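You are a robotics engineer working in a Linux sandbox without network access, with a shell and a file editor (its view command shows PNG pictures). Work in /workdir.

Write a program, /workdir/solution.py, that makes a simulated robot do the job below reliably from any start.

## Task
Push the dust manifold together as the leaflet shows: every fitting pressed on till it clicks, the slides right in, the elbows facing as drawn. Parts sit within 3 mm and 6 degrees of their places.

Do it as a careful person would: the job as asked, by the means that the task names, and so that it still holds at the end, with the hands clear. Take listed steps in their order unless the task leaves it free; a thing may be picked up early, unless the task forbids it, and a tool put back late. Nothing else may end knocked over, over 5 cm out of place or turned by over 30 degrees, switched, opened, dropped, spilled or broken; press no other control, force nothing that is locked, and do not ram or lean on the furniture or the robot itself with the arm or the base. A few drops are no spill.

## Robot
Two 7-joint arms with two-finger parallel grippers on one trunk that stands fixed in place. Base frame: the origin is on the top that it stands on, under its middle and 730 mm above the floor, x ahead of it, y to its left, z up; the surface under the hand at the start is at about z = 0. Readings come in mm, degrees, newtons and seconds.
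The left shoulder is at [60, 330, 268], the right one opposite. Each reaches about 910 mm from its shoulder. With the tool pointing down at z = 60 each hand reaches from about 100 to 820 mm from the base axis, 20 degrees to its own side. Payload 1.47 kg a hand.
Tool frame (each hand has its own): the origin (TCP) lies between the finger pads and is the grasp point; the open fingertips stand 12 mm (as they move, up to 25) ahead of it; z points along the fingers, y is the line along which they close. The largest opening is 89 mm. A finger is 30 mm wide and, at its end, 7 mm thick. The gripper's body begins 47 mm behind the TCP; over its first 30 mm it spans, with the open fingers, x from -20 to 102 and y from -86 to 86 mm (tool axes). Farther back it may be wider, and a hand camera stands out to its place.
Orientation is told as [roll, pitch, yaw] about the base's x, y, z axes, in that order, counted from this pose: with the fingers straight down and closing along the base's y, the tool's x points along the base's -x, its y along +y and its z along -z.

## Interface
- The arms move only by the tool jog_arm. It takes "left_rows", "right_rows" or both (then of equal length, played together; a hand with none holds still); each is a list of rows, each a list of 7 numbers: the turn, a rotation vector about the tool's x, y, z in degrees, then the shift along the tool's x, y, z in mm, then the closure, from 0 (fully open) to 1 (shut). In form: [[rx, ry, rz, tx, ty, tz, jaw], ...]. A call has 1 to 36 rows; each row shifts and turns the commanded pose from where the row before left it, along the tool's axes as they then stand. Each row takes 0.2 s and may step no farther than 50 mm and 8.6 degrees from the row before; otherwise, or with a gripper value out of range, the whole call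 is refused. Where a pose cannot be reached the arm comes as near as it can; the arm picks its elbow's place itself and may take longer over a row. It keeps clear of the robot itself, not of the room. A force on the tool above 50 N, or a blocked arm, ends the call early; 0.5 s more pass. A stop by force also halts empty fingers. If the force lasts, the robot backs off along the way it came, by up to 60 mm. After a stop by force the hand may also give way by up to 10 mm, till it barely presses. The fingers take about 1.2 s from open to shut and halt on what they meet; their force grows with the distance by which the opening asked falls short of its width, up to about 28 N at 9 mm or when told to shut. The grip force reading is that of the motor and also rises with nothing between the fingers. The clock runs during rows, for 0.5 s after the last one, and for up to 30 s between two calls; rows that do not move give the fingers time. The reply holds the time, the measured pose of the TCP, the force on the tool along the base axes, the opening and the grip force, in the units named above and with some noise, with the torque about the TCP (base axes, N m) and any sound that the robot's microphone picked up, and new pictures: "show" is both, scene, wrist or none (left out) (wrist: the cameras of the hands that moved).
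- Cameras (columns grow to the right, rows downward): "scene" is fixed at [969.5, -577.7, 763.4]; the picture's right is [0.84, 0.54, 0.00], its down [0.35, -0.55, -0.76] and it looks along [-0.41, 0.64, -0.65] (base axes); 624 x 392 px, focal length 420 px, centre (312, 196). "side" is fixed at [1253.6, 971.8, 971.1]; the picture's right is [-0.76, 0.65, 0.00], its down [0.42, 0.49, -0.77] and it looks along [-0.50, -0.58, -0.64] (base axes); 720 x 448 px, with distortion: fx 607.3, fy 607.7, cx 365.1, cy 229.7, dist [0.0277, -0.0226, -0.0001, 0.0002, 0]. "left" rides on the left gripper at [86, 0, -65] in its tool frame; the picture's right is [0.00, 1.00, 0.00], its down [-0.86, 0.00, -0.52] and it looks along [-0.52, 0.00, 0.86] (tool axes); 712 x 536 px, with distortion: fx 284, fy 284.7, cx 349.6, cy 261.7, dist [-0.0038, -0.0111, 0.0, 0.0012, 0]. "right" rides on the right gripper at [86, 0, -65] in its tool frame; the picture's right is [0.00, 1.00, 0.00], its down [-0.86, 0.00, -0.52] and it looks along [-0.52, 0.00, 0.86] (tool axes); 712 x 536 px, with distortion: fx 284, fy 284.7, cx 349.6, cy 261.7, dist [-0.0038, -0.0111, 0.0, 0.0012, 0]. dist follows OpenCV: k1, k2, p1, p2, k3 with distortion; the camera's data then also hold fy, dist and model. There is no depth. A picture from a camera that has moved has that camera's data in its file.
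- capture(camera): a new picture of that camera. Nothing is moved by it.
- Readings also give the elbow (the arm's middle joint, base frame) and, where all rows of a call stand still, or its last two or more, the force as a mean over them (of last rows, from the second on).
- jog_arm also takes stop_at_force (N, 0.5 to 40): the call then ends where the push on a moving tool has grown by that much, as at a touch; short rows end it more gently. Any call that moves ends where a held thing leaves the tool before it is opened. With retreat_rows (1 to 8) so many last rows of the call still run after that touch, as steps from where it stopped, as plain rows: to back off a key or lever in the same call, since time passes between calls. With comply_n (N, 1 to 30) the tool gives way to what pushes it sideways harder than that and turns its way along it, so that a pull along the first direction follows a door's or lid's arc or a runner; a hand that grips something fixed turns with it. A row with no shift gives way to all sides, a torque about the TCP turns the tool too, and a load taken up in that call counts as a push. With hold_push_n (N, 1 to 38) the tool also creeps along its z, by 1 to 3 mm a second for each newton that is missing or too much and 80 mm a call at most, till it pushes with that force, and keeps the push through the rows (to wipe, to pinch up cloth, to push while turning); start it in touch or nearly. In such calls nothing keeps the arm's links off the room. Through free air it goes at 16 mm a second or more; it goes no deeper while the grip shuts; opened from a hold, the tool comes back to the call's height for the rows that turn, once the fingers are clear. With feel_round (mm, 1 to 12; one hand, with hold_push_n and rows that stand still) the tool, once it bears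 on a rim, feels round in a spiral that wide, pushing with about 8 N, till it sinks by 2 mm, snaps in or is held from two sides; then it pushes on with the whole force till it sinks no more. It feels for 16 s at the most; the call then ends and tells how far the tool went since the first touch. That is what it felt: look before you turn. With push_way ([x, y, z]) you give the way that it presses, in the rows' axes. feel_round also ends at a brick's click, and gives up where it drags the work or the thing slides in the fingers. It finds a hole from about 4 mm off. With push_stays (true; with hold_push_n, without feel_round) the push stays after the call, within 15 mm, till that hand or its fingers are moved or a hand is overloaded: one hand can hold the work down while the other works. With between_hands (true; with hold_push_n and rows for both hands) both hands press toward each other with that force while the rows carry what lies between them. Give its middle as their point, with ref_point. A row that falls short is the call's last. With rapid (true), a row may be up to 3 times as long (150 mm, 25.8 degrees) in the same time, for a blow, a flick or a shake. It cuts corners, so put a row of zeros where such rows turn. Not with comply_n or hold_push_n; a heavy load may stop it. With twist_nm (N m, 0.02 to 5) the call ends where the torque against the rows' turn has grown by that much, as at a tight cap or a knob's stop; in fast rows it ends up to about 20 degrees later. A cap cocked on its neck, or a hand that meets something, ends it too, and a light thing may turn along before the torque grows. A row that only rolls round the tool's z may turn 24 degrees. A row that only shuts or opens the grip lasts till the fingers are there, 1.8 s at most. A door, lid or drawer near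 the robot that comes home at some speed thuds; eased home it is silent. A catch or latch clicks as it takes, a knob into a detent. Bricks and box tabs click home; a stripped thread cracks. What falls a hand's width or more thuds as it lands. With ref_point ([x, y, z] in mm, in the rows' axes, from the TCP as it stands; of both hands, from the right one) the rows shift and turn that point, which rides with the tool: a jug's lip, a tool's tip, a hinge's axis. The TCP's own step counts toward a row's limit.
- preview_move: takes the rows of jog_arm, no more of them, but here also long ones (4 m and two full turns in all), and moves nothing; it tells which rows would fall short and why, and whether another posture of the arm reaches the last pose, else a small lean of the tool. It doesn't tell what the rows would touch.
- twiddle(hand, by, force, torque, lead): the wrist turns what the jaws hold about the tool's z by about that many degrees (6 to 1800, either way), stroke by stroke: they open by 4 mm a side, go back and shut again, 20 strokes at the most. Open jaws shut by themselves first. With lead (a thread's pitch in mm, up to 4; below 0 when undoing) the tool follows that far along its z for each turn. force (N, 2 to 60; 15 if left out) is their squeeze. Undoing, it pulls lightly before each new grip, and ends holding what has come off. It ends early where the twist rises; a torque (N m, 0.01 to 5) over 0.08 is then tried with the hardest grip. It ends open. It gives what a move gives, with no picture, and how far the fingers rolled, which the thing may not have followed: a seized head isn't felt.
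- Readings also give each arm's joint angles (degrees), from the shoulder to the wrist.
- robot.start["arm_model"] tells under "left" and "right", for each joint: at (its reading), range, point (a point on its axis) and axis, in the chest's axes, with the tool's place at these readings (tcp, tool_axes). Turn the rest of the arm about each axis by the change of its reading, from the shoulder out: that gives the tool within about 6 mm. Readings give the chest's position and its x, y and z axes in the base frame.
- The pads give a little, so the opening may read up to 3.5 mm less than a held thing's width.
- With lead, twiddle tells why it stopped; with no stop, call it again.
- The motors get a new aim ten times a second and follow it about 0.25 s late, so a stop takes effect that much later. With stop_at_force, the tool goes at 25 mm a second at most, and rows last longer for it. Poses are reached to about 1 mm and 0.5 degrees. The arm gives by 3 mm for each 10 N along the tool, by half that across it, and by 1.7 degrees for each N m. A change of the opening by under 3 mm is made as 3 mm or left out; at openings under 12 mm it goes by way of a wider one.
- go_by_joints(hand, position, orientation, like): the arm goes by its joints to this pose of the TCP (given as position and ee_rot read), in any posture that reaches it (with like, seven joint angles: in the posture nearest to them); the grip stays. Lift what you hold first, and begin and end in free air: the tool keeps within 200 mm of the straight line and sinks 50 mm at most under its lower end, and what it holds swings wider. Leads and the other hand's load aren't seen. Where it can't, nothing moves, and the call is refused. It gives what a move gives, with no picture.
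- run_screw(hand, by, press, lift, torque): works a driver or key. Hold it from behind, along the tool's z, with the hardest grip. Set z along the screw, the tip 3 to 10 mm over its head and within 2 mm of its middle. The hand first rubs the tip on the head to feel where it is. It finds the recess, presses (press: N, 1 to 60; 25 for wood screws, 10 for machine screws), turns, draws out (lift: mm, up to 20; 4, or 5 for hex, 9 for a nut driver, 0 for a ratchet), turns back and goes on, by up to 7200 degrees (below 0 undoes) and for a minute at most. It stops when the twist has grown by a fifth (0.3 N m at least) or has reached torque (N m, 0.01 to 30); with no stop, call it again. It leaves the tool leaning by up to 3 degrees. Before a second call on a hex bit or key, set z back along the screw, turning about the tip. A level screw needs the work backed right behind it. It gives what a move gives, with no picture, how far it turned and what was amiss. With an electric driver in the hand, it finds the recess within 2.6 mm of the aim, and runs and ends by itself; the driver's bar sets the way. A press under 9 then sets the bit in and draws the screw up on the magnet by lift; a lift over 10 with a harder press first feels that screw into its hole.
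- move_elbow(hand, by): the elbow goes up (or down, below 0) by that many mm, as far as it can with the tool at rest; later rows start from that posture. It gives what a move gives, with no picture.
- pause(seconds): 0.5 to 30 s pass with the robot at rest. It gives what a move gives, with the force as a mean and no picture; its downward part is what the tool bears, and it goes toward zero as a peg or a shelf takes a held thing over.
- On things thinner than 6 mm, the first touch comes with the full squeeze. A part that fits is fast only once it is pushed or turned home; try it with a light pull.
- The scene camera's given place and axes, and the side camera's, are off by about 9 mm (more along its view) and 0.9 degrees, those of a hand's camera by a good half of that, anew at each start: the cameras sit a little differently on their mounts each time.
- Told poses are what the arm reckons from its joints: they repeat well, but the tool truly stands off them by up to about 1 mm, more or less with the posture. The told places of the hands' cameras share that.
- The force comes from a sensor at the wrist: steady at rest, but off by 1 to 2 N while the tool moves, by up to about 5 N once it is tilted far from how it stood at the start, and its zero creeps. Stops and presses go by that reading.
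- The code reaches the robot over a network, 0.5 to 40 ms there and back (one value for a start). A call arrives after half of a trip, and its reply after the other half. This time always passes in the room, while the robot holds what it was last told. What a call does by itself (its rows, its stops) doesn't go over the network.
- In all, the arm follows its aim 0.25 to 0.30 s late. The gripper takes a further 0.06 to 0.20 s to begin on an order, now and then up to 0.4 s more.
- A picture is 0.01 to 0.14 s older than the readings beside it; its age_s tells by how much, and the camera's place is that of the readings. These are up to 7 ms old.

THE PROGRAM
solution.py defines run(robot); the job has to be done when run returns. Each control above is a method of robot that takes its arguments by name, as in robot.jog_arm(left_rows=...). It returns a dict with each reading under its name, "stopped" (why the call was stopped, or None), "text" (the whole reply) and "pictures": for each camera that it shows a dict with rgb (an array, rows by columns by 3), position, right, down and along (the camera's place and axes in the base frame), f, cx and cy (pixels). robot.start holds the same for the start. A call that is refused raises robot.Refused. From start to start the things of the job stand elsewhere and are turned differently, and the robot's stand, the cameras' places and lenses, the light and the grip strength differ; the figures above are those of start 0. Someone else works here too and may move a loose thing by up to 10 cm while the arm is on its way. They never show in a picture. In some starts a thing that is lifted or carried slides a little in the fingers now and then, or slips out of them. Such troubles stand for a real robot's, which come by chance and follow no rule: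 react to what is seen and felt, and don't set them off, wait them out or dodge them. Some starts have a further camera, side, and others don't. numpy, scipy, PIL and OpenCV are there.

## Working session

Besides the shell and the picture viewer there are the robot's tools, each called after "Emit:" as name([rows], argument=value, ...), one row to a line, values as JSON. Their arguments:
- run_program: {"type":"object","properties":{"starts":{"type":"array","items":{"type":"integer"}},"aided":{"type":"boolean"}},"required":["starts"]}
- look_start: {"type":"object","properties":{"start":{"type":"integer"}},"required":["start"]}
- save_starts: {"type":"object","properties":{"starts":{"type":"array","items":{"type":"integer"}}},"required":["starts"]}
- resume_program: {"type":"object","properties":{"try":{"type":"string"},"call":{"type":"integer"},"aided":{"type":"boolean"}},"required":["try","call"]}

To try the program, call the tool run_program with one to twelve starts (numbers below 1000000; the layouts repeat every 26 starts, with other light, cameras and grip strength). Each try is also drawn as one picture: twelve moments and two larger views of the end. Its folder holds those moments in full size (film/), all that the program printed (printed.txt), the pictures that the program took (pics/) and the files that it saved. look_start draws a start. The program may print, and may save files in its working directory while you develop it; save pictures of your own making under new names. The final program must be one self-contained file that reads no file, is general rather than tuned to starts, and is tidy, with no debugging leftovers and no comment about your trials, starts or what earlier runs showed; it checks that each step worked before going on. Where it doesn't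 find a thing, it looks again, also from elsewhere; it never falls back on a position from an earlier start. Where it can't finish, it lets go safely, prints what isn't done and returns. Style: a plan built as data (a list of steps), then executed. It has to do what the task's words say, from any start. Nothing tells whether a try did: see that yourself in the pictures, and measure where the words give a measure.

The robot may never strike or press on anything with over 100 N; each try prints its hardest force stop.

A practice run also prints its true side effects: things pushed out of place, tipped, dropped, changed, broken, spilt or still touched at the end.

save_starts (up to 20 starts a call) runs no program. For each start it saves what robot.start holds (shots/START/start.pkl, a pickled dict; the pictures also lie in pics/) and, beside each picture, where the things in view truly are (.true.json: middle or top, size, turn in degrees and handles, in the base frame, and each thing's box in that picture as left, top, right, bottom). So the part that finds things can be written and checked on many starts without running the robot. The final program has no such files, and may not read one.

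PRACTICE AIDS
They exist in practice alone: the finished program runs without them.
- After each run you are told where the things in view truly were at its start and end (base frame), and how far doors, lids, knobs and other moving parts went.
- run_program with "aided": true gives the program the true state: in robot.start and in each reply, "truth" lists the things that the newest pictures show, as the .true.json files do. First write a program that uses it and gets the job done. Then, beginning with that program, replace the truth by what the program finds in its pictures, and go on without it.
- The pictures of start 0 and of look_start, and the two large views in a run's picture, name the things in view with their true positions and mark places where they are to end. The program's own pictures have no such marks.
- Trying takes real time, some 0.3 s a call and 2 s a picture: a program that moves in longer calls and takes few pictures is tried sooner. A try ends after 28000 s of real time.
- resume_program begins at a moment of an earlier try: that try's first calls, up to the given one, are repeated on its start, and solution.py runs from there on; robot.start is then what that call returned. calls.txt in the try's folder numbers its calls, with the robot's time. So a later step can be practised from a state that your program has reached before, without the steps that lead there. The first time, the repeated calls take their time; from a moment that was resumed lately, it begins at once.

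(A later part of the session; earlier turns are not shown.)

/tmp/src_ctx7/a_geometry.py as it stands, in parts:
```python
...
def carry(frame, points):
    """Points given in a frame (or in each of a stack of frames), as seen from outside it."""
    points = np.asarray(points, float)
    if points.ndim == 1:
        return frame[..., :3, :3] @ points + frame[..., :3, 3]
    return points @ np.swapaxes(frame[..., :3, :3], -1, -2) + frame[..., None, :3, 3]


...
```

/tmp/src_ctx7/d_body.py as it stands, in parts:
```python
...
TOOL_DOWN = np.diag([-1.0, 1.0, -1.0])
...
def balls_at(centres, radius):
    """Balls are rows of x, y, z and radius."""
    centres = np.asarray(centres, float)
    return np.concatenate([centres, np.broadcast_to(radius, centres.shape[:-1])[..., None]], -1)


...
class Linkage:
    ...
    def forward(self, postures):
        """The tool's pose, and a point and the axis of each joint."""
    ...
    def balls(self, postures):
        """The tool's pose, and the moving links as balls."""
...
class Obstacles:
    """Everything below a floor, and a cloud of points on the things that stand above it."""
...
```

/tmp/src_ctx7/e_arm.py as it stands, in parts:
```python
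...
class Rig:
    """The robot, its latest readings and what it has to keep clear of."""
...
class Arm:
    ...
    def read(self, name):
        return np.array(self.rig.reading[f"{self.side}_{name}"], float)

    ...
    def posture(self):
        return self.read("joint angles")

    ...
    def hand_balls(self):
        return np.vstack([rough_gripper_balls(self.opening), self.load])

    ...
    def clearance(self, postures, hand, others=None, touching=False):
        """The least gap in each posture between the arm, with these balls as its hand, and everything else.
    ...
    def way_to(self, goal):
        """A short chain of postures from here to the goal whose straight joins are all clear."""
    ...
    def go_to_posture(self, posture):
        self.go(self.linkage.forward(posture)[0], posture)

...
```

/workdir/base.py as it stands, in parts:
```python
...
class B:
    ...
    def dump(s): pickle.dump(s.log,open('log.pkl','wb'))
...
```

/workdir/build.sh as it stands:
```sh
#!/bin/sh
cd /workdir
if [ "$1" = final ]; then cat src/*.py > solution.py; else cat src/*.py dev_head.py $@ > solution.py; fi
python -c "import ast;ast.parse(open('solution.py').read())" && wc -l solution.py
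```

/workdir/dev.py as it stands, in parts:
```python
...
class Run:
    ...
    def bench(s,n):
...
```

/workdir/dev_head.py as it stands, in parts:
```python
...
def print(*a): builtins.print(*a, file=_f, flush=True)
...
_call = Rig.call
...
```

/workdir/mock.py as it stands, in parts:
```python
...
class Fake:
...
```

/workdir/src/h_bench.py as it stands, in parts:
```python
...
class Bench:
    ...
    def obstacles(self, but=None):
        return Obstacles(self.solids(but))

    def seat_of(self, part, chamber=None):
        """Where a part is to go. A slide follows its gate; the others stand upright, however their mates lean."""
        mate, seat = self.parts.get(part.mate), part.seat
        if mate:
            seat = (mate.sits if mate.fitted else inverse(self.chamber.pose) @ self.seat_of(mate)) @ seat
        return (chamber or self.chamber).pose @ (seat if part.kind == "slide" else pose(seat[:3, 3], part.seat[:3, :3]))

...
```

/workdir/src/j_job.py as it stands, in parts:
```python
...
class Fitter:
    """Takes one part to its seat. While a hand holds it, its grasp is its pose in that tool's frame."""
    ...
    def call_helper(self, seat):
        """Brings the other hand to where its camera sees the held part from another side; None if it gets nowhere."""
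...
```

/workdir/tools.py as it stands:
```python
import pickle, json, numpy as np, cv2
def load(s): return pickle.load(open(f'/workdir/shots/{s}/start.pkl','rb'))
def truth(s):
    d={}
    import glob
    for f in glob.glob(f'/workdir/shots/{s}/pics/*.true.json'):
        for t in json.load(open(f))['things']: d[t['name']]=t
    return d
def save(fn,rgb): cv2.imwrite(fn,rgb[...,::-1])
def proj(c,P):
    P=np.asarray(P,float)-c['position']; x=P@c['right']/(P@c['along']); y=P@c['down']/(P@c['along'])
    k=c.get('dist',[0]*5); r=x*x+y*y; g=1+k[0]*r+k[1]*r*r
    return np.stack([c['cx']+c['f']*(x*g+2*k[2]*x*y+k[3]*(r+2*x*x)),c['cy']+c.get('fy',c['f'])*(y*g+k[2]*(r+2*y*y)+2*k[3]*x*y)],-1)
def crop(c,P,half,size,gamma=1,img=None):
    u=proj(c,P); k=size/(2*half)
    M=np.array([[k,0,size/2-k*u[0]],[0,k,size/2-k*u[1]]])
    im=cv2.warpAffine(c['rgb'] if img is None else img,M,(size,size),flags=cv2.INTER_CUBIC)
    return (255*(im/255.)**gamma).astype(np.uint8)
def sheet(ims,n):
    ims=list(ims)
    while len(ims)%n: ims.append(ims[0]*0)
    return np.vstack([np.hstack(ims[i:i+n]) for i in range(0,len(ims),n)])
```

```bash
cd /workdir; cat src/i_plan.py
```

```text
# ---------------------------------------------------------------- choosing grips

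PLAY, STAND_OFF, LIFT = 11.0, 65.0, 70.0


def hand_gaps(obstacles, tools, openings):
    """The gap between the gripper and the obstacles, for each pose of the tool and opening."""
    gaps = np.zeros(len(tools))
    for opening in np.unique(openings):
        which = openings == opening
        gaps[which] = obstacles.gap(carry_balls(tools[which], gripper_balls(opening)), enough=7)
    return gaps


def backed(tools, by):
    return tools @ pose(-by * Z)


class Grips:
    """The ways to hold a part: poses of the tool in the part's frame, with their widths and costs."""
    OFFSETS = [(13, 0, 0), (8, 0, .1), (3, 0, .9), (9, 6, .4), (9, -6, .4), (4, 7, 1.1), (4, -7, 1.1), (9, 11, 1), (9, -11, 1)]

    def __init__(self, part):
        tools, widths, costs = [], [], []
        for handle in part.handles:
            for across in np.array(handle.directions):
                first = unit(np.cross(across, np.cross(across, Z + 1e-3 * X)))
                ways = turn(np.arange(0, 360, 15)[:, None] * across) @ first
                ways = ways[ways[:, 0] > -.01] if part.is_round else ways
                for sign, (depth, aside, cost) in product((1, -1), self.OFFSETS):
                    rotations = np.stack([np.cross(sign * across, ways), np.tile(sign * across, (len(ways), 1)), ways], -1)
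                    tools.append(pose(handle.centre, rotations) @ pose((aside, 0, depth - fingertip(handle.width))))
                    widths += [handle.width] * len(ways)
                    costs += [handle.cost + cost] * len(ways)
        self.tools, self.widths, self.costs = np.vstack(tools), np.array(widths), np.array(costs)
        self.body, self.checked = Obstacles([replace(part, pose=np.eye(4))], floor=-1e3), np.zeros(len(costs), bool)
        self.regular = range(len(costs))

    def add(self, tool, width):
        """Takes in a further pose of the tool, which is used only where it is asked for by the index given back."""
        self.tools, self.widths = np.vstack([self.tools, tool[None]]), np.append(self.widths, width)
        self.costs, self.checked = np.append(self.costs, 0), np.append(self.checked, True)
        return len(self.costs) - 1

    def sound(self, which):
        """Which of these grips leave the fingers clear of the rest of the part, shut and on their way."""
        new = np.unique(which[~self.checked[which]])
        self.checked[new] = True
        for back, wider, least in ((0, 2.6, 0), (0, PLAY, 1), (22, PLAY, 1), (44, PLAY, 1)):
            clear = hand_gaps(self.body, backed(self.tools[new], back), self.widths[new] + wider) > least
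            self.costs[new[~clear]], new = np.inf, new[clear]
        return self.costs[which] < np.inf


@dataclass
class Hold:
    """One arm holding a part at one pose. The empty hand comes or goes backed off, the full one along the route."""
    arm: Arm
    grip: int
    at: np.ndarray
    tool: np.ndarray
    route: np.ndarray
    posture: np.ndarray
    empty_posture: np.ndarray
    full_posture: np.ndarray
    cost: float

    def make_way(self):
        self.arm.other.park(self.posture, self.empty_posture, self.full_posture)


@dataclass
class Move:
    """The holds through which a part goes: picked up, perhaps given and taken, and then seated or stood on the bench."""
    holds: list
    extra: float = 0.0
    seats: bool = True

    @property
    def cost(self):
        return self.extra + sum(hold.cost for hold in self.holds)


def cheapest(moves):
    return sorted(moves, key=lambda move: move.cost)[:1]


class Planner:
    """Works out how a part gets from where it lies to its seat."""

    def __init__(self, bench, part):
        self.bench, self.part, self.grips = bench, part, Grips(part)

    def spins(self, frame):
        """The poses that count as the same; for a round part, one of them has its y level."""
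        if not self.part.is_round:
            return frame[None]
        up = frame[2, :3] + 1e-6 * X
        return frame @ pose(rotation=turn((azimuth_of(up) + np.arange(0, 360, 15))[:, None] * Z))

    def misgivings(self, arm, tools):
        """A cost for poses of the tool where this arm has failed with the part, higher if it was turned alike."""
        return sum((np.linalg.norm(tools[:, :3, 3] - hold.tool[:3, 3], axis=1) < 80)
                   * (1 + 3 * (np.einsum("nij,ij->n", tools[:, :3, :3], hold.tool[:3, :3]) > 2.6))
                   for hold in self.part.failures if hold.arm is arm)

    def reachable(self, tools, route, tries):
        """For each arm, the postures at the grip, for the empty and for the full hand; their cost is infinite if out of reach."""
        for arm in self.bench.rig.arms:
            wrists = np.linalg.norm(tools[:, :3, 3] - 247 * tools[:, :3, 2] - arm.linkage.shoulder, axis=1)
            which, costs = np.flatnonzero(wrists < 740), np.full(len(tools), np.inf)
            postures, hand = np.zeros((3, len(tools), 7)), rough_gripper_balls(45)
            if len(which):
                postures[0, which], costs[which] = arm.postures_for(tools[which], hand, least=6, tries=tries, touching=True)
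            for i, ends in enumerate((tools, backed(tools, STAND_OFF), shifted(tools, route[-1]))):
                if len(which := np.flatnonzero(costs < np.inf)):
                    postures[i, which], reached = arm.linkage.solve(ends[which], postures[0, which], 8 if i else 1)
                    gaps = np.minimum(arm.clearance(postures[i, which], hand, touching=True), arm.leeway(postures[i, which]))
                    reached &= (abs(postures[i, which] - postures[0, which]).max(1) < 40) & (gaps > 6)
                    costs[which] += np.where(reached, arm.linkage.strain(postures[i, which]) / 3 + np.maximum(1 - gaps / 22, 0), np.inf)
            yield arm, postures, costs

    def holds(self, poses, route, lean, grips=None, tries=4):
        """The best hold for each arm and grip, over some poses of the part, with the tool at most so far from upright."""
        grips = np.array(sorted(set(self.grips.regular if grips is None else grips)), int)
        at, grip = (index.ravel() for index in np.meshgrid(np.arange(len(poses)), grips))
        tools = poses[at] @ self.grips.tools[grip]
        leans = angle_between(tools[:, :3, 2], -Z)
        costs = np.where(leans < lean, self.grips.costs[grip] / 2 + 2.5 * (leans / lean) ** 2, np.inf)
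        order = np.argsort(costs + np.random.default_rng(0).uniform(0, 1.5, len(costs)))[:np.isfinite(costs).sum()]
        obstacles, best, kept = self.bench.rig.obstacles, {}, 0
        for start in range(0, len(order), 600):
            batch = order[start:start + 600]
            batch = batch[self.grips.sound(grip[batch])]
            gaps = np.full(len(batch), np.inf)
            stations = [(0, 0 * Z, PLAY), (0, 0 * Z, 2), (30, 0 * Z, PLAY), (STAND_OFF, 0 * Z, PLAY)]
            for back, shift, wider in stations + [(0, shift, 2) for shift in route]:
                placed = shifted(backed(tools[batch], back), shift)
                gaps = np.minimum(gaps, hand_gaps(obstacles, placed, self.grips.widths[grip[batch]] + wider))
                batch, gaps = batch[gaps > .7], gaps[gaps > .7]
            for arm, postures, strains in self.reachable(tools[batch], route, tries):
                totals = costs[batch] + strains / 2 + 3 * (1 - gaps / 7) ** 2 + self.misgivings(arm, tools[batch])
                for i, total, *three in zip(batch, totals, *postures):
                    if total < getattr(best.get((arm, grip[i])), "cost", np.inf):
                        best[arm, grip[i]] = Hold(arm, grip[i], poses[at[i]], tools[i], route, *three, total)
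            kept += len(batch)
            if kept > 1200 and best:
                break
        return sorted(best.values(), key=lambda hold: hold.cost)

    def on_bench(self, poses, grips=None, tries=4):
        return self.holds(poses, np.array([.5, 1])[:, None] * LIFT * Z, 65, grips, tries)

    def on_seat(self, grips=None):
        seat = self.bench.seat_of(self.part)
        route = np.array([.3, .6, 1])[:, None] * LIFT * Z
        if self.part.kind == "slide":
            out = -(2 * self.part.radius + 20) * seat[:3, 1]
            route = np.array([out / 2, out, out + 45 * Z])
        return self.holds(self.spins(seat), route, 100, grips)

    def carries(self, picks, ends):
        """The cheapest move in which one hand takes the part all the way, as a list of none or one."""
        ends = {(hold.arm, hold.grip): hold for hold in ends}
        moves = [Move([hold, ends[hold.arm, hold.grip]]) for hold in picks if (hold.arm, hold.grip) in ends]
        return cheapest(moves)

    def varied(self, holds, count):
        """The best holds, with no more than two of any one orientation of the grip."""
        kept, seen = [], Counter()
        for hold in holds:
            key = hold.arm, self.grips.widths[hold.grip], tuple(np.round(self.grips.tools[hold.grip, :3, 1:3].ravel() * 2.5))
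            seen[key] += 1
            if seen[key] <= 2:
                kept.append(hold)
        return kept[:count]

    def gaps_between_hands(self, given, taken, spin):
        """For one grip and each of several others, how near the two grippers come as the part changes hands."""
        tools, widths = inverse(self.grips.tools[given]) @ spin @ self.grips.tools[taken], self.grips.widths[taken]
        gaps, width = np.full(len(taken), np.inf), self.grips.widths[given]
        stations = [(0, 2, 0, 2), (0, 2, 0, PLAY), (0, PLAY, 0, 2)]
        stations += [station for back in (20, 45) for station in ((0, 2, back, PLAY), (back, PLAY, 0, 2))]
        for giver_back, giver_wider, taker_back, taker_wider in stations:
            giver = gripper_balls(width + giver_wider) - [0, 0, giver_back, 0]
            for i in np.flatnonzero(gaps > 2):
                taker = carry_balls(backed(tools[i], taker_back), gripper_balls(widths[i] + taker_wider))
                gaps[i] = min(gaps[i], gap_between(taker, giver))
        return gaps

    def meeting(self, pick, end, spin):
        """The giver's and the taker's hold where they can meet, low over the bench; None if there is no such place."""
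        grips = self.grips.tools[pick.grip], spin @ self.grips.tools[end.grip]
        things = [thing.middle for thing in (self.bench.chamber, *self.bench.boards)]
        spots = np.array([(a + b) / 2 * (X + Y) + height * Z for a, b in combinations_with_replacement(things, 2)
                          for height in (130, 200, 280)])
        chance = np.random.default_rng(0)
        poses = pose(chance.choice(spots, 12000), Rotation.random(12000, chance).as_matrix()) @ pose(-self.part.shape.middle)
        costs = poses[:, 2, 3] / 150
        for hold, grip in zip((pick, end), grips):
            tools = poses @ grip
            wrists = tools[:, :3, 3] - 247 * tools[:, :3, 2] - hold.arm.linkage.shoulder
            costs += (angle_between(tools[:, :3, 2], -Z) / 75) ** 4 + np.maximum(abs(np.linalg.norm(wrists, axis=1) - 480) - 120, 0) / 60
            costs += angle_between(tools[:, :3, 2] - Z / 2, wrists * (X + Y) - 400 * Z) / 70
        order = np.argsort(costs)[:120]
        poses, costs, holds = poses[order], costs[order] / 2, []
        for hold, grip in zip((pick, end), grips):
            tools, hand = poses @ grip, rough_gripper_balls(self.grips.widths[hold.grip] + PLAY)
            there, strains = hold.arm.postures_for(tools, hand, least=15, tries=4)
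            away, reached = hold.arm.linkage.solve(backed(tools, STAND_OFF), there, 8)
            costs += np.where(reached & (hold.arm.clearance(away, hand) > 15), strains / 2, np.inf) + self.misgivings(hold.arm, tools)
            holds.append([Hold(hold.arm, hold.grip, tool @ inverse(self.grips.tools[hold.grip]), tool, None, *postures, 0)
                          for tool, *postures in zip(tools, there, away, there)])
        for i in np.argsort(costs)[:np.isfinite(costs).sum()]:
            giver, taker = holds[0][i], holds[1][i]
            gaps = [gap_between(a.arm.linkage.balls(posture)[1], b.arm.balls(b.full_posture))
                    for a, b in ((giver, taker), (taker, giver)) for posture in (a.full_posture, a.empty_posture)]
            if min(gaps) > 20:
                return replace(giver, cost=costs[i] / 2), taker
        return None

    def handovers(self, picks, ends):
        """The cheapest move in which the part changes hands in the air, as a list of none or one."""
        pairs = []
        spins = pose(rotation=turn(np.arange(0, 360 if self.part.is_round else 1, 90)[:, None] * Z))
        for arm in self.bench.rig.arms:
            takers = self.varied([hold for hold in ends if hold.arm is not arm], 60 // len(spins))
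            for pick, spin in product(self.varied([hold for hold in picks if hold.arm is arm], 70 // len(spins)), spins):
                gaps = self.gaps_between_hands(pick.grip, [hold.grip for hold in takers], spin)
                pairs += [(pick.cost + end.cost + max(7 - gap, 0) / 2, pick, end, spin) for end, gap in zip(takers, gaps) if gap > 2]
        moves, tried = [], Counter()
        for cost, pick, end, spin in sorted(pairs, key=lambda pair: pair[0]):
            tried.update([id(pick), id(end)])
            if max(tried[id(pick)], tried[id(end)]) <= 2 and len(moves) < 3 and tried["meetings"] < 14:
                tried["meetings"] += 1
                if met := self.meeting(pick, end, spin):
                    moves.append(Move([pick, *met, end], cost - pick.cost - end.cost + 1))
        return cheapest(moves)

    def stands(self, near, *lays):
        """For a few free spots near the given points, the poses in which the part stands there upright, then as in some poses."""
        for rotation in (frame[:3, :3] for frame in (np.eye(4), *lays)):
            spots, room = self.bench.free_spots(self.part, rotation)
            costs = np.maximum(cdist(spots, near), 420).max(1) / 70 - np.minimum(room, 75) / 25
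            for _ in range(min(5, len(spots))):
                spot = spots[costs.argmin()]
                costs += np.maximum(90 - np.linalg.norm(spots - spot, axis=1), 0)
                yield resting(self.part.shape, yawed([rotation], 30), spot[None])

    def relays(self, picks, seats, way):
        """The cheapest move that stands the part where one hand can take it on to its seat, as a list of none or one."""
        takers = [seats[0].arm] + ([picks[0].arm] if way == self.carries else self.bench.rig.arms)
        for poses in self.stands([arm.linkage.shoulder for arm in takers]):
            stood = self.on_bench(poses, [hold.grip for hold in picks] if way == self.carries else None)
            for move in way(picks, stood):
                onward = self.carries(self.on_bench(self.spins(move.holds[-1].at), [hold.grip for hold in seats]), seats)
                if onward:
                    return [replace(move, extra=move.extra + onward[0].cost + 1, seats=False)]
        return []

    def presses(self):
        """The holds in which the fingertips bear on the seated part from above, flat or with their corners."""
        crown, seats = self.part.crown, self.spins(self.bench.seat_of(self.part))
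        rotations = [np.transpose([np.cross(across, -Z), across, -Z]) for way in np.array(crown.directions) for across in (way, -way)]
        tips = [pose(rotation=turn(lean * Y)) @ pose((14 * np.sign(lean), 0, -fingertip(crown.width))) for lean in (0, 17, -17, 34, -34)]
        grips = [self.grips.add(pose(crown.centre, rotation) @ tip, crown.width) for rotation, tip in product(rotations, tips)]
        return self.holds(seats, [STAND_OFF * Z], 36, grips) or self.holds(seats, [STAND_OFF * Z], 36, grips, tries=40)

    def picks(self, without=None):
        """The holds that take the part from where it is; the postures are searched harder if none is found at once."""
        self.bench.rig.obstacles = Obstacles([thing for thing in self.bench.solids(but=self.part) if thing is not without])
        poses = self.spins(self.part.pose)
        return self.on_bench(poses) or self.on_bench(poses, tries=40)

    def in_the_way(self):
        """The loose parts close by, first those without which the part is easiest to pick up."""
        cloud = cKDTree(carry(self.part.pose, self.part.shape.cloud))
        gaps = {other: cloud.query(carry(other.pose, other.shape.hull))[0].min() for other in self.bench.loose}
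        near = [other for other, gap in gaps.items() if other is not self.part and gap < 45]
        return sorted(near, key=lambda other: min([hold.cost for hold in self.picks(other)], default=20 + gaps[other]))

    def aside(self):
        """The cheapest move of the part to a free spot, or None."""
        picks = self.picks()
        for poses in self.stands([picks[0].arm.linkage.shoulder], picks[0].at) if picks else ():
            for move in self.carries(picks, self.on_bench(poses, [hold.grip for hold in picks])):
                return replace(move, seats=False)
        return None

    def next_move(self):
        """The best move of the part toward its seat, or None."""
        picks = self.picks()
        if not picks:
            return None
        moves = self.carries(picks, self.on_seat([hold.grip for hold in picks]))
        seats = [] if moves and moves[0].cost < 6 else self.on_seat()
        for search, worth in ((lambda: self.relays(picks, seats, self.carries), 6), (lambda: self.handovers(picks, seats), 7),
                              (lambda: self.relays(picks, seats, self.handovers), 13)):
            if seats and not (moves and moves[0].cost < worth):
                moves = cheapest(moves + search())
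        return moves[0] if moves else None
```

```bash
cd /workdir; grep -n " dq \([2-9][0-9]\|1[0-9][0-9]\)" runs/0[12]*/log.txt | grep -v "^runs/01[0-5]" | cut -c1-220 | sed 's/  */ /g'; cat > t38.py <<'E'
from mock import *
R=Run('023_start150'); b=R.bench(163); b2=R.bench(162)
arm=b.rig.arms[1]; goal=arm.posture.copy()
r=dict(b.rig.reading); 
for k in r:
    if k.startswith('right_'): r[k]=b2.rig.reading[k]
b.rig.reading=r; b.rig.obstacles=b.obstacles()
way=[arm.posture]+arm.way_to(goal)
print(np.array(way))
hops=[hop for s,e in zip(way,way[1:]) for hop in arm.hops(s,e)]
for h in hops: print(h, arm.linkage.forward(h)[0][:3,3])
E
python t38.py
```

```text
runs/016_start113/log.txt:70: . #51 114s go_ l [387.2, 151.3, 307.2] F [-0.3, 0.1, 0.0] w 88.7 dq 24 
runs/016_start113/log.txt:118: . #96 206s go_ r [61.2, -165.4, 168.9] F [0.1, 0.8, 0.7] w 88.7 dq 32 
runs/016_start113/log.txt:143: . #114 243s go_ r [51.0, -158.6, 166.3] F [0.0, 0.6, 0.0] w 88.7 dq 33 
runs/016_start113/log.txt:167: . #131 278s go_ r [50.2, -157.8, 166.2] F [-0.1, 0.4, -0.1] w 88.7 dq 33 
runs/016_start113/log.txt:191: . #148 314s go_ r [51.1, -157.5, 166.9] F [0.0, 0.0, -0.1] w 88.7 dq 32 
runs/016_start113/log.txt:215: . #165 348s go_ r [49.8, -158.2, 166.6] F [0.0, 0.5, -0.3] w 88.7 dq 33 
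runs/016_start113/log.txt:239: . #182 382s go_ r [49.7, -157.7, 166.8] F [0.1, 0.3, -0.2] w 88.7 dq 32 
runs/016_start113/log.txt:263: . #199 414s go_ r [49.4, -156.9, 166.6] F [0.4, 0.6, -0.3] w 88.7 dq 32 
runs/016_start113/log.txt:367: . #271 528s go_ r [49.4, -157.9, 167.0] F [0.1, 0.2, 0.2] w 88.7 dq 32 
runs/016_start113/log.txt:392: . #289 566s go_ r [50.2, -157.3, 167.5] F [0.2, 0.6, 0.0] w 88.7 dq 32 
runs/016_start113/log.txt:416: . #306 600s go_ r [48.5, -157.9, 167.4] F [0.3, 0.2, -0.1] w 88.7 dq 34 
runs/016_start113/log.txt:440: . #323 635s go_ r [49.2, -158.2, 167.1] F [0.0, 0.2, -0.1] w 88.7 dq 34 
runs/016_start113/log.txt:464: . #340 671s go_ r [50.9, -157.0, 166.4] F [-0.1, 0.2, -0.1] w 88.7 dq 32 
runs/016_start113/log.txt:488: . #357 705s go_ r [50.6, -156.9, 167.3] F [0.0, 0.3, 0.1] w 88.7 dq 33 
runs/016_start113/log.txt:512: . #374 738s go_ r [50.1, -157.7, 167.4] F [-0.3, 0.0, 0.2] w 88.7 dq 33 
runs/016_start113/log.txt:630: . #448 850s go_ l [249.1, 595.7, 380.5] F [0.3, -0.3, -0.9] w 59.3 dq 51 STOP stopped (left hand): the force on the tool passed its limit at 55 N (the readings are from after the stop)
runs/016_start113/log.txt:649: . #458 866s go_ l [248.2, 596.1, 380.8] F [3.7, -3.8, -0.5] w 59.3 dq 52 STOP stopped (left hand): the force on the tool passed its limit at 54 N (the readings are from after the stop)
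runs/016_start113/log.txt:668: . #468 882s go_ l [247.0, 595.5, 381.4] F [4.9, -8.3, -2.1] w 59.3 dq 52 STOP stopped (left hand): the force on the tool passed its limit at 55 N (the readings are from after the stop)
runs/016_start113/log.txt:687: . #478 898s go_ l [247.1, 595.5, 382.0] F [4.8, -6.4, -1.3] w 59.3 dq 52 STOP stopped (left hand): the force on the tool passed its limit at 54 N (the readings are from after the stop)
runs/016_start113/log.txt:706: . #488 913s go_ l [242.4, 598.5, 382.7] F [0.3, -0.6, -0.3] w 59.3 dq 52 STOP stopped (left hand): the force on the tool passed its limit at 53 N (the readings are from after the stop)
runs/016_start113/log.txt:725: . #498 928s go_ l [242.9, 598.5, 382.4] F [0.3, -0.9, 0.1] w 59.3 dq 52 STOP stopped (left hand): the force on the tool passed its limit at 54 N (the readings are from after the stop);
runs/016_start113/log.txt:744: . #508 945s go_ l [242.3, 598.7, 383.0] F [0.0, -0.5, -0.6] w 59.3 dq 52 STOP stopped (left hand): the force on the tool passed its limit at 54 N (the readings are from after the stop)
runs/016_start113/log.txt:766: . #519 969s go_ l [251.6, 597.7, 384.1] F [-0.1, 0.0, 0.0] w 67.3 dq 62 STOP stopped (left hand): the force on the tool passed its limit at 50 N (the readings are from after the stop);
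runs/016_start113/log.txt:805: . #542 1020s go_ r [252.6, -227.1, 151.9] F [-0.8, -0.9, 1.6] w 88.7 dq 29 stops so far: 8, the hardest at 55 N
runs/016_start113/log.txt:863: . #576 1094s go_ r [252.4, -226.7, 151.4] F [-0.6, -0.7, 1.4] w 88.7 dq 29 stops so far: 8, the hardest at 55 N
runs/016_start113/log.txt:1135: . #738 1395s go_ r [252.2, -226.6, 151.3] F [-1.1, -1.2, 1.8] w 88.7 dq 29 stops so far: 8, the hardest at 55 N
runs/016_start113/log.txt:1189: . #768 1462s go_ r [252.3, -226.8, 151.6] F [-1.0, -1.3, 1.2] w 88.7 dq 29 stops so far: 8, the hardest at 55 N
runs/019_start105/log.txt:34: . #32 47s go_ l [297.5, 742.7, 426.2] F [-0.6, -0.1, 0.0] w 88.8 dq 28 
runs/019_start105/log.txt:431: . #275 496s go_ l [298.9, 741.6, 425.1] F [-0.3, -0.5, -0.4] w 67.2 dq 21 
runs/019_start105/log.txt:929: . #617 1011s go_ l [296.8, 741.1, 425.9] F [-1.2, -0.8, -1.7] w 24.8 dq 40 
runs/019_start105/log.txt:1498: . #1011 1642s go_ l [545.6, 674.4, 391.7] F [-2.2, -0.3, -0.9] w 57.6 dq 26 
runs/019_start105/log.txt:1499: . #1012 1645s go_ l [298.3, 741.2, 425.5] F [-1.7, -1.2, -1.4] w 57.6 dq 46 
runs/019_start105/log.txt:1611: . #1091 1776s go_ l [298.1, 741.9, 425.4] F [-1.6, -0.9, -1.5] w 0.0 dq 36 
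runs/019_start106/log.txt:33: . #31 46s go_ l [297.5, 742.3, 425.2] F [-0.2, -0.2, -0.1] w 88.8 dq 32 
runs/019_start107/log.txt:33: . #31 50s go_ l [551.0, 393.2, 296.2] F [-0.1, -0.2, 0.4] w 88.7 dq 20 
runs/019_start107/log.txt:34: . #32 63s go_ l [296.9, 740.7, 426.1] F [-0.2, -0.1, -0.1] w 88.7 dq 41 
runs/019_start107/log.txt:1192: . #822 1332s go_ r [519.4, -207.4, 425.5] F [1.7, -0.1, 0.1] w 24.9 dq 22 
runs/019_start107/log.txt:1668: . #1136 1844s go_ l [428.9, 377.0, 143.5] F [-0.1, -0.1, -0.5] w 36.0 dq 38 hardest press of base, trunk or arm so far: 55 N stops so far: 1
runs/019_start108/log.txt:35: . #33 49s go_ l [298.6, 741.7, 425.7] F [-0.4, -0.1, 0.4] w 88.8 dq 25 
runs/019_start112/log.txt:656: . #452 764s go_ r [297.5, -740.7, 425.8] F [-0.3, -0.3, -0.3] w 24.8 dq 32 
runs/019_start112/log.txt:688: . #473 812s go_ r [299.3, -741.6, 425.4] F [0.0, -0.4, -0.2] w 24.8 dq 34 
runs/019_start112/log.txt:738: . #503 880s go_ r [297.8, -742.0, 425.4] F [0.1, -1.0, -0.3] w 24.8 dq 34 
runs/019_start112/log.txt:753: . #511 898s go_ r [297.8, -741.9, 425.4] F [-0.2, -0.9, -0.5] w 24.8 dq 34 
runs/019_start112/log.txt:768: . #519 914s go_ r [297.8, -742.0, 425.4] F [0.3, -0.9, -0.5] w 24.8 dq 34 
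runs/019_start112/log.txt:1168: . #756 1438s go_ r [58.0, -805.5, 425.9] F [0.7, -1.2, 0.2] w 0.0 dq 24 
runs/019_start112/log.txt:1203: . #777 1482s go_ l [539.1, -181.3, 192.2] F [-0.4, -0.2, 0.6] w 14.0 dq 95 STOP stopped (left hand): the arm was blocked (upper arm on something outside); the commanded pose is now 
runs/019_start112/log.txt:1207: . #778 1484s go_ l [541.3, -181.5, 205.2] F [-0.4, 0.2, -0.3] w 14.0 dq 65 STOP stopped (left hand): the arm was blocked (upper arm on something outside); the commanded pose is now 
runs/019_start112/log.txt:1211: . #780 1488s go_ r [535.9, -330.8, 425.4] F [0.9, -1.4, 0.0] w 0.0 dq 33 the left upper arm leant on something, up to 34 N hardest press of base, trunk or arm so far: 55 N stops so
runs/019_start112/log.txt:1212: . #781 1491s go_ r [535.6, -329.7, 425.4] F [0.5, -1.6, -0.1] w 0.0 dq 33 the left upper arm leant on something, up to 32 N hardest press of base, trunk or arm so far: 55 N stops s
runs/019_start112/log.txt:1224: . #788 1509s go_ r [396.4, 7.1, 424.9] F [0.8, -1.4, -0.1] w 0.0 dq 53 hardest press of base, trunk or arm so far: 55 N stops so far: 2
runs/019_start112/log.txt:1225: . #789 1511s go_ r [396.6, 6.8, 425.2] F [0.9, -1.3, 0.1] w 0.0 dq 53 hardest press of base, trunk or arm so far: 55 N stops so far: 2
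runs/019_start112/log.txt:1226: . #790 1514s go_ r [396.6, 6.8, 425.2] F [0.9, -1.4, 0.1] w 0.0 dq 53 hardest press of base, trunk or arm so far: 55 N stops so far: 2
runs/019_start112/log.txt:1227: . #791 1517s go_ r [396.6, 6.8, 425.2] F [1.0, -1.4, 0.1] w 0.0 dq 53 hardest press of base, trunk or arm so far: 55 N stops so far: 2
runs/019_start112/log.txt:1228: . #792 1520s go_ r [396.6, 6.8, 425.2] F [1.0, -1.2, 0.2] w 0.0 dq 53 hardest press of base, trunk or arm so far: 55 N stops so far: 2
runs/019_start112/log.txt:1229: . #793 1523s go_ r [396.6, 6.8, 425.2] F [1.0, -1.4, 0.1] w 0.0 dq 53 hardest press of base, trunk or arm so far: 55 N stops so far: 2
runs/019_start112/log.txt:1230: . #794 1526s go_ r [396.6, 6.8, 425.2] F [1.3, -1.3, 0.1] w 0.0 dq 53 hardest press of base, trunk or arm so far: 55 N stops so far: 2
runs/019_start112/log.txt:1231: . #795 1529s go_ r [396.6, 6.8, 425.2] F [0.8, -1.4, 0.1] w 0.0 dq 53 hardest press of base, trunk or arm so far: 55 N stops so far: 2
runs/019_start112/log.txt:1320: . #850 1634s go_ r [533.7, -390.1, 423.8] F [0.5, -1.3, -0.4] w 0.0 dq 21 hardest press of base, trunk or arm so far: 55 N stops so far: 2
runs/019_start112/log.txt:1321: . #851 1637s go_ r [397.0, 5.8, 425.4] F [1.1, -1.5, -0.7] w 0.0 dq 43 hardest press of base, trunk or arm so far: 55 N stops so far: 2
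runs/019_start112/log.txt:1322: . #852 1639s go_ r [472.4, -92.4, 425.0] F [1.0, -1.2, -0.6] w 0.0 dq 34 hardest press of base, trunk or arm so far: 55 N stops so far: 2
runs/019_start112/log.txt:1337: . #863 1664s go_ r [396.4, 6.7, 425.2] F [0.7, -1.3, -0.4] w 0.0 dq 42 hardest press of base, trunk or arm so far: 55 N stops so far: 2
runs/019_start112/log.txt:1338: . #864 1667s go_ r [471.6, -91.4, 425.4] F [1.1, -1.7, -0.6] w 0.0 dq 33 hardest press of base, trunk or arm so far: 55 N stops so far: 2
runs/019_start112/log.txt:1339: . #865 1670s go_ r [471.6, -91.4, 425.4] F [1.1, -1.7, -0.6] w 0.0 dq 33 hardest press of base, trunk or arm so far: 55 N stops so far: 2
runs/019_start113/log.txt:72: . #52 123s go_ l [273.2, 14.5, 217.7] F [-0.4, -0.1, 0.5] w 88.7 dq 20 
runs/019_start113/log.txt:99: . #73 174s go_ r [182.3, -789.6, 426.3] F [-0.8, 0.0, 0.5] w 88.7 dq 29 
runs/019_start113/log.txt:101: . #75 178s go_ r [183.4, -789.7, 426.1] F [-0.6, -0.1, 0.3] w 88.7 dq 29 
runs/019_start113/log.txt:114: . #85 199s go_ r [49.4, -157.4, 168.5] F [-0.2, 0.3, 0.4] w 88.7 dq 36 
runs/019_start113/log.txt:125: . #92 220s go_ r [184.1, -789.5, 425.3] F [-0.8, -0.5, -0.1] w 88.7 dq 28 
runs/019_start113/log.txt:126: . #93 222s go_ r [182.8, -789.2, 425.4] F [-0.8, -0.6, -0.1] w 88.7 dq 28 
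runs/019_start113/log.txt:144: . #106 246s go_ r [182.9, -789.2, 425.4] F [-0.8, -0.6, -0.2] w 88.7 dq 28 
runs/019_start113/log.txt:341: . #241 506s go_ r [-178.9, -739.9, 425.9] F [-0.9, -0.2, 0.3] w 46.0 dq 39 
runs/019_start113/log.txt:343: . #243 510s go_ r [-177.8, -741.6, 425.6] F [-0.1, -0.3, 0.4] w 46.0 dq 39 
runs/019_start113/log.txt:360: . #255 532s go_ r [-178.3, -742.1, 425.5] F [-0.4, -0.4, 0.1] w 46.0 dq 39 
runs/019_start113/log.txt:361: . #256 534s go_ r [-178.3, -742.1, 425.5] F [-0.5, -0.2, 0.0] w 46.0 dq 39 
runs/019_start113/log.txt:518: . #355 708s go_ r [-62.9, -787.2, 425.1] F [-0.4, -1.1, 0.2] w 46.0 dq 28 
runs/019_start113/log.txt:519: . #356 710s go_ r [-63.6, -789.4, 425.3] F [-0.6, -0.1, -0.1] w 46.0 dq 28 
runs/019_start113/log.txt:535: . #367 731s go_ r [-63.4, -789.4, 425.2] F [-0.5, -0.2, 0.3] w 46.0 dq 28 
runs/019_start113/log.txt:536: . #368 732s go_ r [-63.4, -789.4, 425.2] F [-0.5, -0.2, 0.4] w 46.0 dq 28 
runs/019_start113/log.txt:590: . #403 795s go_ r [-176.5, -742.4, 425.7] F [-0.6, -0.7, -0.1] w 46.0 dq 51 
runs/019_start113/log.txt:696: . #472 938s go_ r [354.6, -562.5, 229.3] F [-0.7, -0.9, 0.4] w 24.9 dq 21 
runs/019_start113/log.txt:1600: . #1125 1928s go_ r [184.0, -789.5, 425.3] F [-0.3, -0.7, 0.1] w 43.1 dq 31 
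runs/019_start113/log.txt:1601: . #1126 1930s go_ r [182.8, -790.0, 425.3] F [-0.5, -0.6, 0.2] w 43.1 dq 31 
runs/019_start113/log.txt:1618: . #1138 1953s go_ r [183.1, -789.8, 425.3] F [-0.3, -0.6, 0.1] w 43.1 dq 31 
runs/019_start113/log.txt:1619: . #1139 1955s go_ r [183.1, -789.8, 425.3] F [-0.4, -0.7, 0.3] w 43.1 dq 31 
runs/019_start115/log.txt:19: . #17 28s go_ r [296.3, -743.0, 426.3] F [0.7, -0.1, -0.1] w 88.8 dq 24 
runs/019_start116/log.txt:32: . #30 45s go_ l [536.5, 329.2, 425.5] F [0.2, -0.5, -0.2] w 88.8 dq 20 
runs/022_start144/log.txt:646: . #435 738s go_ l [537.8, 153.6, 645.1] F [-1.2, 1.5, 2.3] w 59.1 dq 21 
runs/022_start144/log.txt:1458: . #1000 1460s go_ l [608.0, 430.5, 303.3] F [-1.9, 1.6, 0.5] w 50.8 dq 20 
runs/022_start144/log.txt:1539: . #1057 1538s go_ l [509.2, 119.8, 219.7] F [-1.1, 0.3, 0.4] w 50.8 dq 23 
runs/022_start146/log.txt:92: . #64 137s go_ l [458.8, -152.4, 144.8] F [0.1, 0.3, 0.3] w 0.0 dq 43 STOP stopped (left hand): the held thing left the tool; the commanded pose is now the measured one stopped (left ha
runs/022_start146/log.txt:421: . #279 516s go_ r [608.7, -283.7, 866.5] F [0.2, -0.5, 0.1] w 52.4 dq 106 hardest press of base, trunk or arm so far: 51 N stops so far: 1
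runs/022_start146/log.txt:519: . #344 622s go_ l [627.1, 172.1, 749.9] F [-0.8, -0.4, -1.1] w 52.4 dq 60 hardest press of base, trunk or arm so far: 51 N stops so far: 1
runs/022_start148/log.txt:160: . #108 207s go_ l [600.3, 176.4, 472.9] F [-0.2, -0.1, 0.4] w 52.9 dq 27 
runs/022_start148/log.txt:1009: . #698 1004s go_ r [518.7, 166.7, 627.4] F [0.3, -0.5, -0.2] w 38.8 dq 80 
runs/022_start149/log.txt:925: . #638 900s go_ l [712.1, 413.9, 489.5] F [2.1, 0.9, 0.8] w 51.1 dq 22 
runs/023_start150/log.txt:1002: . #684 977s go_ l [529.6, 455.6, 802.6] F [1.6, 1.8, 2.7] w 50.8 dq 105 
runs/023_start150/log.txt:1258: . #850 1241s go_ r [627.5, -117.3, 697.3] F [0.7, 0.9, -1.3] w 42.8 dq 99 STOP stopped (right hand): the arm was blocked (upper arm on something outside); the commanded pose is now 
runs/023_start151/log.txt:739: . #510 730s go_ r [423.4, 125.0, 712.4] F [0.0, 0.2, -0.2] w 51.6 dq 116 
runs/023_start151/log.txt:1446: . #995 1452s go_ r [492.6, 195.3, 290.0] F [0.1, 0.2, -0.1] w 45.9 dq 80 
runs/023_start152/log.txt:1185: . #815 1206s go_ l [473.2, 322.4, 166.5] F [-0.1, 0.9, 0.7] w 49.6 dq 23 
[[  24.3   -9.7    3.1   41.7    2.4  100.2   68.5]
 [  28.2   35.4    0.8   83.5   74.4   53.6 -148.7]]
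[  28.2   35.4    0.8   83.5   74.4   53.6 -148.7] [611.91 143.17 243.49]
```

```bash
cd /workdir; export OMP_NUM_THREADS=1 OPENBLAS_NUM_THREADS=1; cat > t39.py <<'E'
from dev import *
import re
rows=[]
for d in sorted(glob.glob('runs/02[0-3]*')+glob.glob('runs/019*')):
    R=Run(d.split('/')[-1]); L=open(d+'/log.txt').read().split('\n'); last={}
    for l in L:
        m=re.search(r'#(\d+) \d+s (go_|jog) ([lr]) ',l)
        if m:
            k=re.search(r' dq (\d+)',l); last[m.group(3)]=(int(k.group(1)),d) if k and 'STOP' not in l else None
        m=re.search(r'PIC (\d+) ',l)
        if m:
            for s,h in (('l','left'),('r','right')):
                if last.get(s): rows.append([last[s][0],*R.pics[int(m.group(1))]['reading'][h+'_joint angles']]); last[s]=None
rows=np.array(rows); print(len(rows)); np.save('/tmp/dq.npy',rows)
for j,n in ((2,'q2'),(6,'q6'),(4,'q4')):
    print(n)
    for a,b in zip([0,3,6,9,12,16,20,30,45,60,90,120],[3,6,9,12,16,20,30,45,60,90,120,180]):
        k=(abs(rows[:,j])>=a)&(abs(rows[:,j])<b)
        if k.any(): print('  ',a,b,k.sum(),np.percentile(rows[k,0],[50,90,99,100]))
print(rows[rows[:,0]>11].round())
E
python t39.py
```

```text
2221
q2
   0 3 326 [ 5.   18.   38.75 53.  ]
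   3 6 207 [ 4.    8.   11.88 13.  ]
   6 9 191 [3.  6.  7.1 8. ]
   9 12 410 [ 3.  6.  8. 10.]
   12 16 227 [2.   4.   5.74 6.  ]
   16 20 139 [2. 3. 4. 4.]
   20 30 276 [1.   3.   4.25 6.  ]
   30 45 314 [ 1.  3.  6. 17.]
   45 60 117 [1.   3.   5.84 6.  ]
   60 90 14 [ 2.    9.2  71.03 80.  ]
q6
   0 3 1 [3. 3. 3. 3.]
   12 16 1 [2. 2. 2. 2.]
   16 20 2 [ 8.   10.4  10.94 11.  ]
   20 30 33 [2. 4. 8. 8.]
   30 45 245 [ 2.    6.   10.56 80.  ]
   45 60 477 [ 2.    6.   13.48 19.  ]
   60 90 885 [ 2.    5.   12.16 38.  ]
   90 120 572 [ 3.  8. 34. 53.]
   120 180 5 [1.   1.6  1.96 2.  ]
q4
   30 45 237 [ 4.  7.  8. 10.]
   45 60 57 [1.   3.   4.88 6.  ]
   60 90 406 [ 2. 12. 34. 53.]
   90 120 769 [ 2.    5.   11.32 20.  ]
   120 180 752 [ 3.  7. 15. 80.]
[[  28.  -32.    0.  -28.   85.    0.   92.  -54.]
 [  12.  -48.    0.  -12.   85.   -0.   92.  126.]
 [  21.  -39.    0.  -21.   85.    0.   92.  -73.]
 [  40.  -20.   -0.  -40.   85.   -0.   92.  -32.]
 [  32.  -28.    0.  -32.   85.    0.   92.   24.]
 [  41.  -19.   -0.  -41.   85.    0.   92.   -3.]
 [  19.   -2.    2.  -16.  111.   14.   81.  108.]
 [  14.   31.   -0.   14.   85.    0.   92.   -4.]
 [  15.   30.    0.  -15.   85.    0.   92.  123.]
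 [  22.   37.   -0.  -22.   85.   -0.   92.  -67.]
 [  38.    4.    0.  -24.  132.   26.   67.  117.]
 [  18.    3.    0.  -18.   85.    0.   92. -116.]
 [  13.   28.    0.  -13.   85.    0.   92.   91.]
 [  13.    8.    1.   36.  117.  -26.   60. -134.]
 [  25.  -35.    0.  -25.   85.    0.   92.  -54.]
 [  16.   16.    0.  -16.   85.    0.   92.    2.]
 [  16.  -44.    0.  -16.   85.    0.   92.  117.]
 [  12.   27.    0.  -12.   85.   -0.   92.   -2.]
 [  15.  -60.    0.  -14.   85.   -0.   92.  126.]
 [  19.  -41.   -0.  -19.   85.   -0.   92. -138.]
 [  32.  -28.   -0.  -32.   86.   -0.   92. -142.]
 [  34.  -26.    0.  -34.   85.    0.   92.   92.]
 [  34.  -26.    0.  -34.   85.    0.   92.   92.]
 [  34.  -26.    0.  -34.   85.    0.   92.   92.]
 [  34.  -26.    0.  -34.   85.    0.   92.   92.]
 [  18.   33.    0.  -18.   85.    0.   92.  123.]
 [  13.   28.    0.  -13.   85.    0.   92.   34.]
 [  16.  -14.    0.  -16.   85.    0.   92.  146.]
 [  24.  -67.    0.  -24.   85.    0.   92.  151.]
 [  33.  -33.   -0.   33.   85.   -0.   92.  125.]
 [  53.   -8.   -0.   52.   85.    0.   92.  125.]
 [  34.   -4.    0.   35.   85.   -0.   92.   98.]
 [  18.   33.    0.  -18.   85.   -0.   92. -168.]
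 [  12.  -48.    0.  -12.   85.    0.   92.  158.]
 [  15.  -60.   -0.  -15.   85.   -0.   92.  123.]
 [  12.   24.   -3.   11.  130.   12.   47.  135.]
 [  20.   25.    2.   45.  118.  -23.   86. -125.]
 [  15.   50.    2.   13.  145. -163.  -60.  -81.]
 [  28.  -47.    0.  -28.   85.   -0.   92.   16.]
 [  28.  -47.    0.  -28.   85.   -0.   92.   16.]
 [  39.  -81.    0.  -39.   85.    0.   92.  -15.]
 [  14.  -76.   -0.  -14.   85.   -0.   92.  -27.]
 [  28.  -77.    0.  -28.   85.   -0.   92.  140.]
 [  17.  -73.    0.  -17.   85.   -0.   92.  -50.]
 [  14.   14.    2.   12.  128.   80.   39.  144.]
 [  31.  -44.    0.  -31.   85.    0.   92.  150.]
 [  19.   27.    1.   11.  111.  -24.   62. -143.]
 [  16. -104.   -0.  -16.   85.    0.   92.  154.]
 [  24.  -36.    0.  -24.   85.   -0.   92.  119.]
 [  20.   20.    0.  -20.   84.    0.   92.   -1.]
 [  12.  -14.    2.  -11.  110.   10.   78. -147.]
 [  18.   -8.   -1.   13.  126.   13.   57.   46.]
 [  17.   27.   -1.  -10.  116.   15.   63.  117.]
 [  15.   26.    1.   -7.  132.  -33.   56. -130.]
 [  12.    9.    2.  -40.  134.   27.   67.  120.]
 [  17.  -40.   30.   77.  136.  148.  -61. -152.]
 [  12.   11.    2.  -22.  130.   26.   66.  112.]
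 [  12.   36.    4.   15.  130.  -27.   67. -118.]
 [  19.  -14.    1.   10.  134.  164.  -49.  -12.]
 [  13.   40.   -3.   -8.  106.   30.   72.  121.]
 [  13.   -5.   -3.    8.  114.  -22.   64. -116.]
 [  80.  -14.   73.   83.  122.   -3.  -39. -169.]
 [  23.   27.   -2.  -16.  130.  -25.   61.  -94.]
 [  17.   21.    1.   15.  130.  152.  -50.   88.]
 [  13.   -0.    0.   17.  126.   14.   56.   41.]]
```

```bash
cd /workdir; export OMP_NUM_THREADS=1 OPENBLAS_NUM_THREADS=1; cat > t38.py <<'E'
from mock import *
R=Run('023_start150'); b=R.bench(163); b2=R.bench(162)
r=dict(b.rig.reading); 
for k in r:
    if k.startswith('right_'): r[k]=b2.rig.reading[k]
fk=Fake(r,R.start['arm_model']); b.rig.robot=fk; b.rig.reading=fk.r
p=b.parts['medium elbow']; f=Fitter(b,p); f.holder=b.rig.arms[0]; f.grasp=R.pics[163]['grasp']; f.width=50.5
b.rig.obstacles=b.obstacles(but=p)
f.holder.load=balls_at(14*np.unique(np.round(carry(f.grasp,p.shape.cloud)/14),axis=0),11)
g=Fake.go_by_joints
def gg(s,hand,position,orientation,like): print(hand,np.round(position),np.round(like)); return g(s,hand,position,orientation,like)
Fake.go_by_joints=gg
print(fk.r['right_joint angles'])
f.call_helper(b.seat_of(p))
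K=R.K['right']
E
python t38.py
```

```text
[ 24.3  -9.7   3.1  41.7   2.4 100.2  68.5]
right [635.  15. 619.] [35.  5. -4. 82. -7. 29. 79.]
right [565. 117. 346.] [ 46.  19. -11. 121. -16. -43.  90.]
right [486. 186. 241.] [ 48.  26.  -2. 124. -14. -42.  92.]
```

```bash
cd /workdir; cat > x2.py <<'E'

def run(robot):
    rig=Rig(robot); rig.obstacles=Obstacles([],floor=330); rng=np.random.default_rng(int(abs(robot.start['right_position'][0])*10)); out=[]
    a,o=rig.arms[1],rig.arms[0]
    o.go_to_posture(np.array([40,-10,0,42,0,100,o.posture[6]]))
    a.go_to_posture(np.array([0,-10,0,42,0,100,a.posture[6]]))
    n=0
    while n<230:
        q0=a.posture; scale=rng.choice([.3,.6,1])
        g=rng.uniform((-40,-15,-50,30,-170,-70,-171),(60,45,50,130,170,140,171)); g=q0+(g-q0)*scale
        k=rng.random()
        if k<.25: g[1]=rng.uniform(-4,4)
        elif k<.4: g[5]=rng.uniform(-5,5)
        elif k<.55: g[6]=np.sign(g[6])*rng.uniform(165,171)
        elif k<.65: g[4]=np.sign(g[4])*rng.uniform(165,171)
        g=np.clip(g,*a.linkage.bounds)
        line=np.linspace(q0,g,20)
        if a.clearance(line[3:],a.hand_balls(),o.balls()).min()<15 or len(a.hops(q0,g))>1: continue
        T=a.linkage.forward(g)[0]; n+=1; t=rig.reading['t']
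        try:
            r=_call(rig,'go_by_joints',hand='right',position=T[:3,3].tolist(),orientation=Rotation.from_matrix(T[:3,:3]@TOOL_DOWN).as_euler('xyz',True).tolist(),like=g.tolist())
        except Halt as e: r=str(e)
        out.append((q0,g,a.posture,rig.reading['t']-t,r)); pickle.dump(out,open('go.pkl','wb'))
        if abs(a.posture-g).max()>25 and a.clearance(a.posture[None],a.hand_balls(),o.balls())[0]<15 or abs(a.posture[2])>80:
            with suppress(Halt): _call(rig,'go_by_joints',hand='right',position=a.linkage.forward(q0)[0][:3,3].tolist(),orientation=Rotation.from_matrix(a.linkage.forward(q0)[0][:3,:3]@TOOL_DOWN).as_euler('xyz',True).tolist(),like=q0.tolist())
E
./build.sh x2.py
```

```text
2550 solution.py
```

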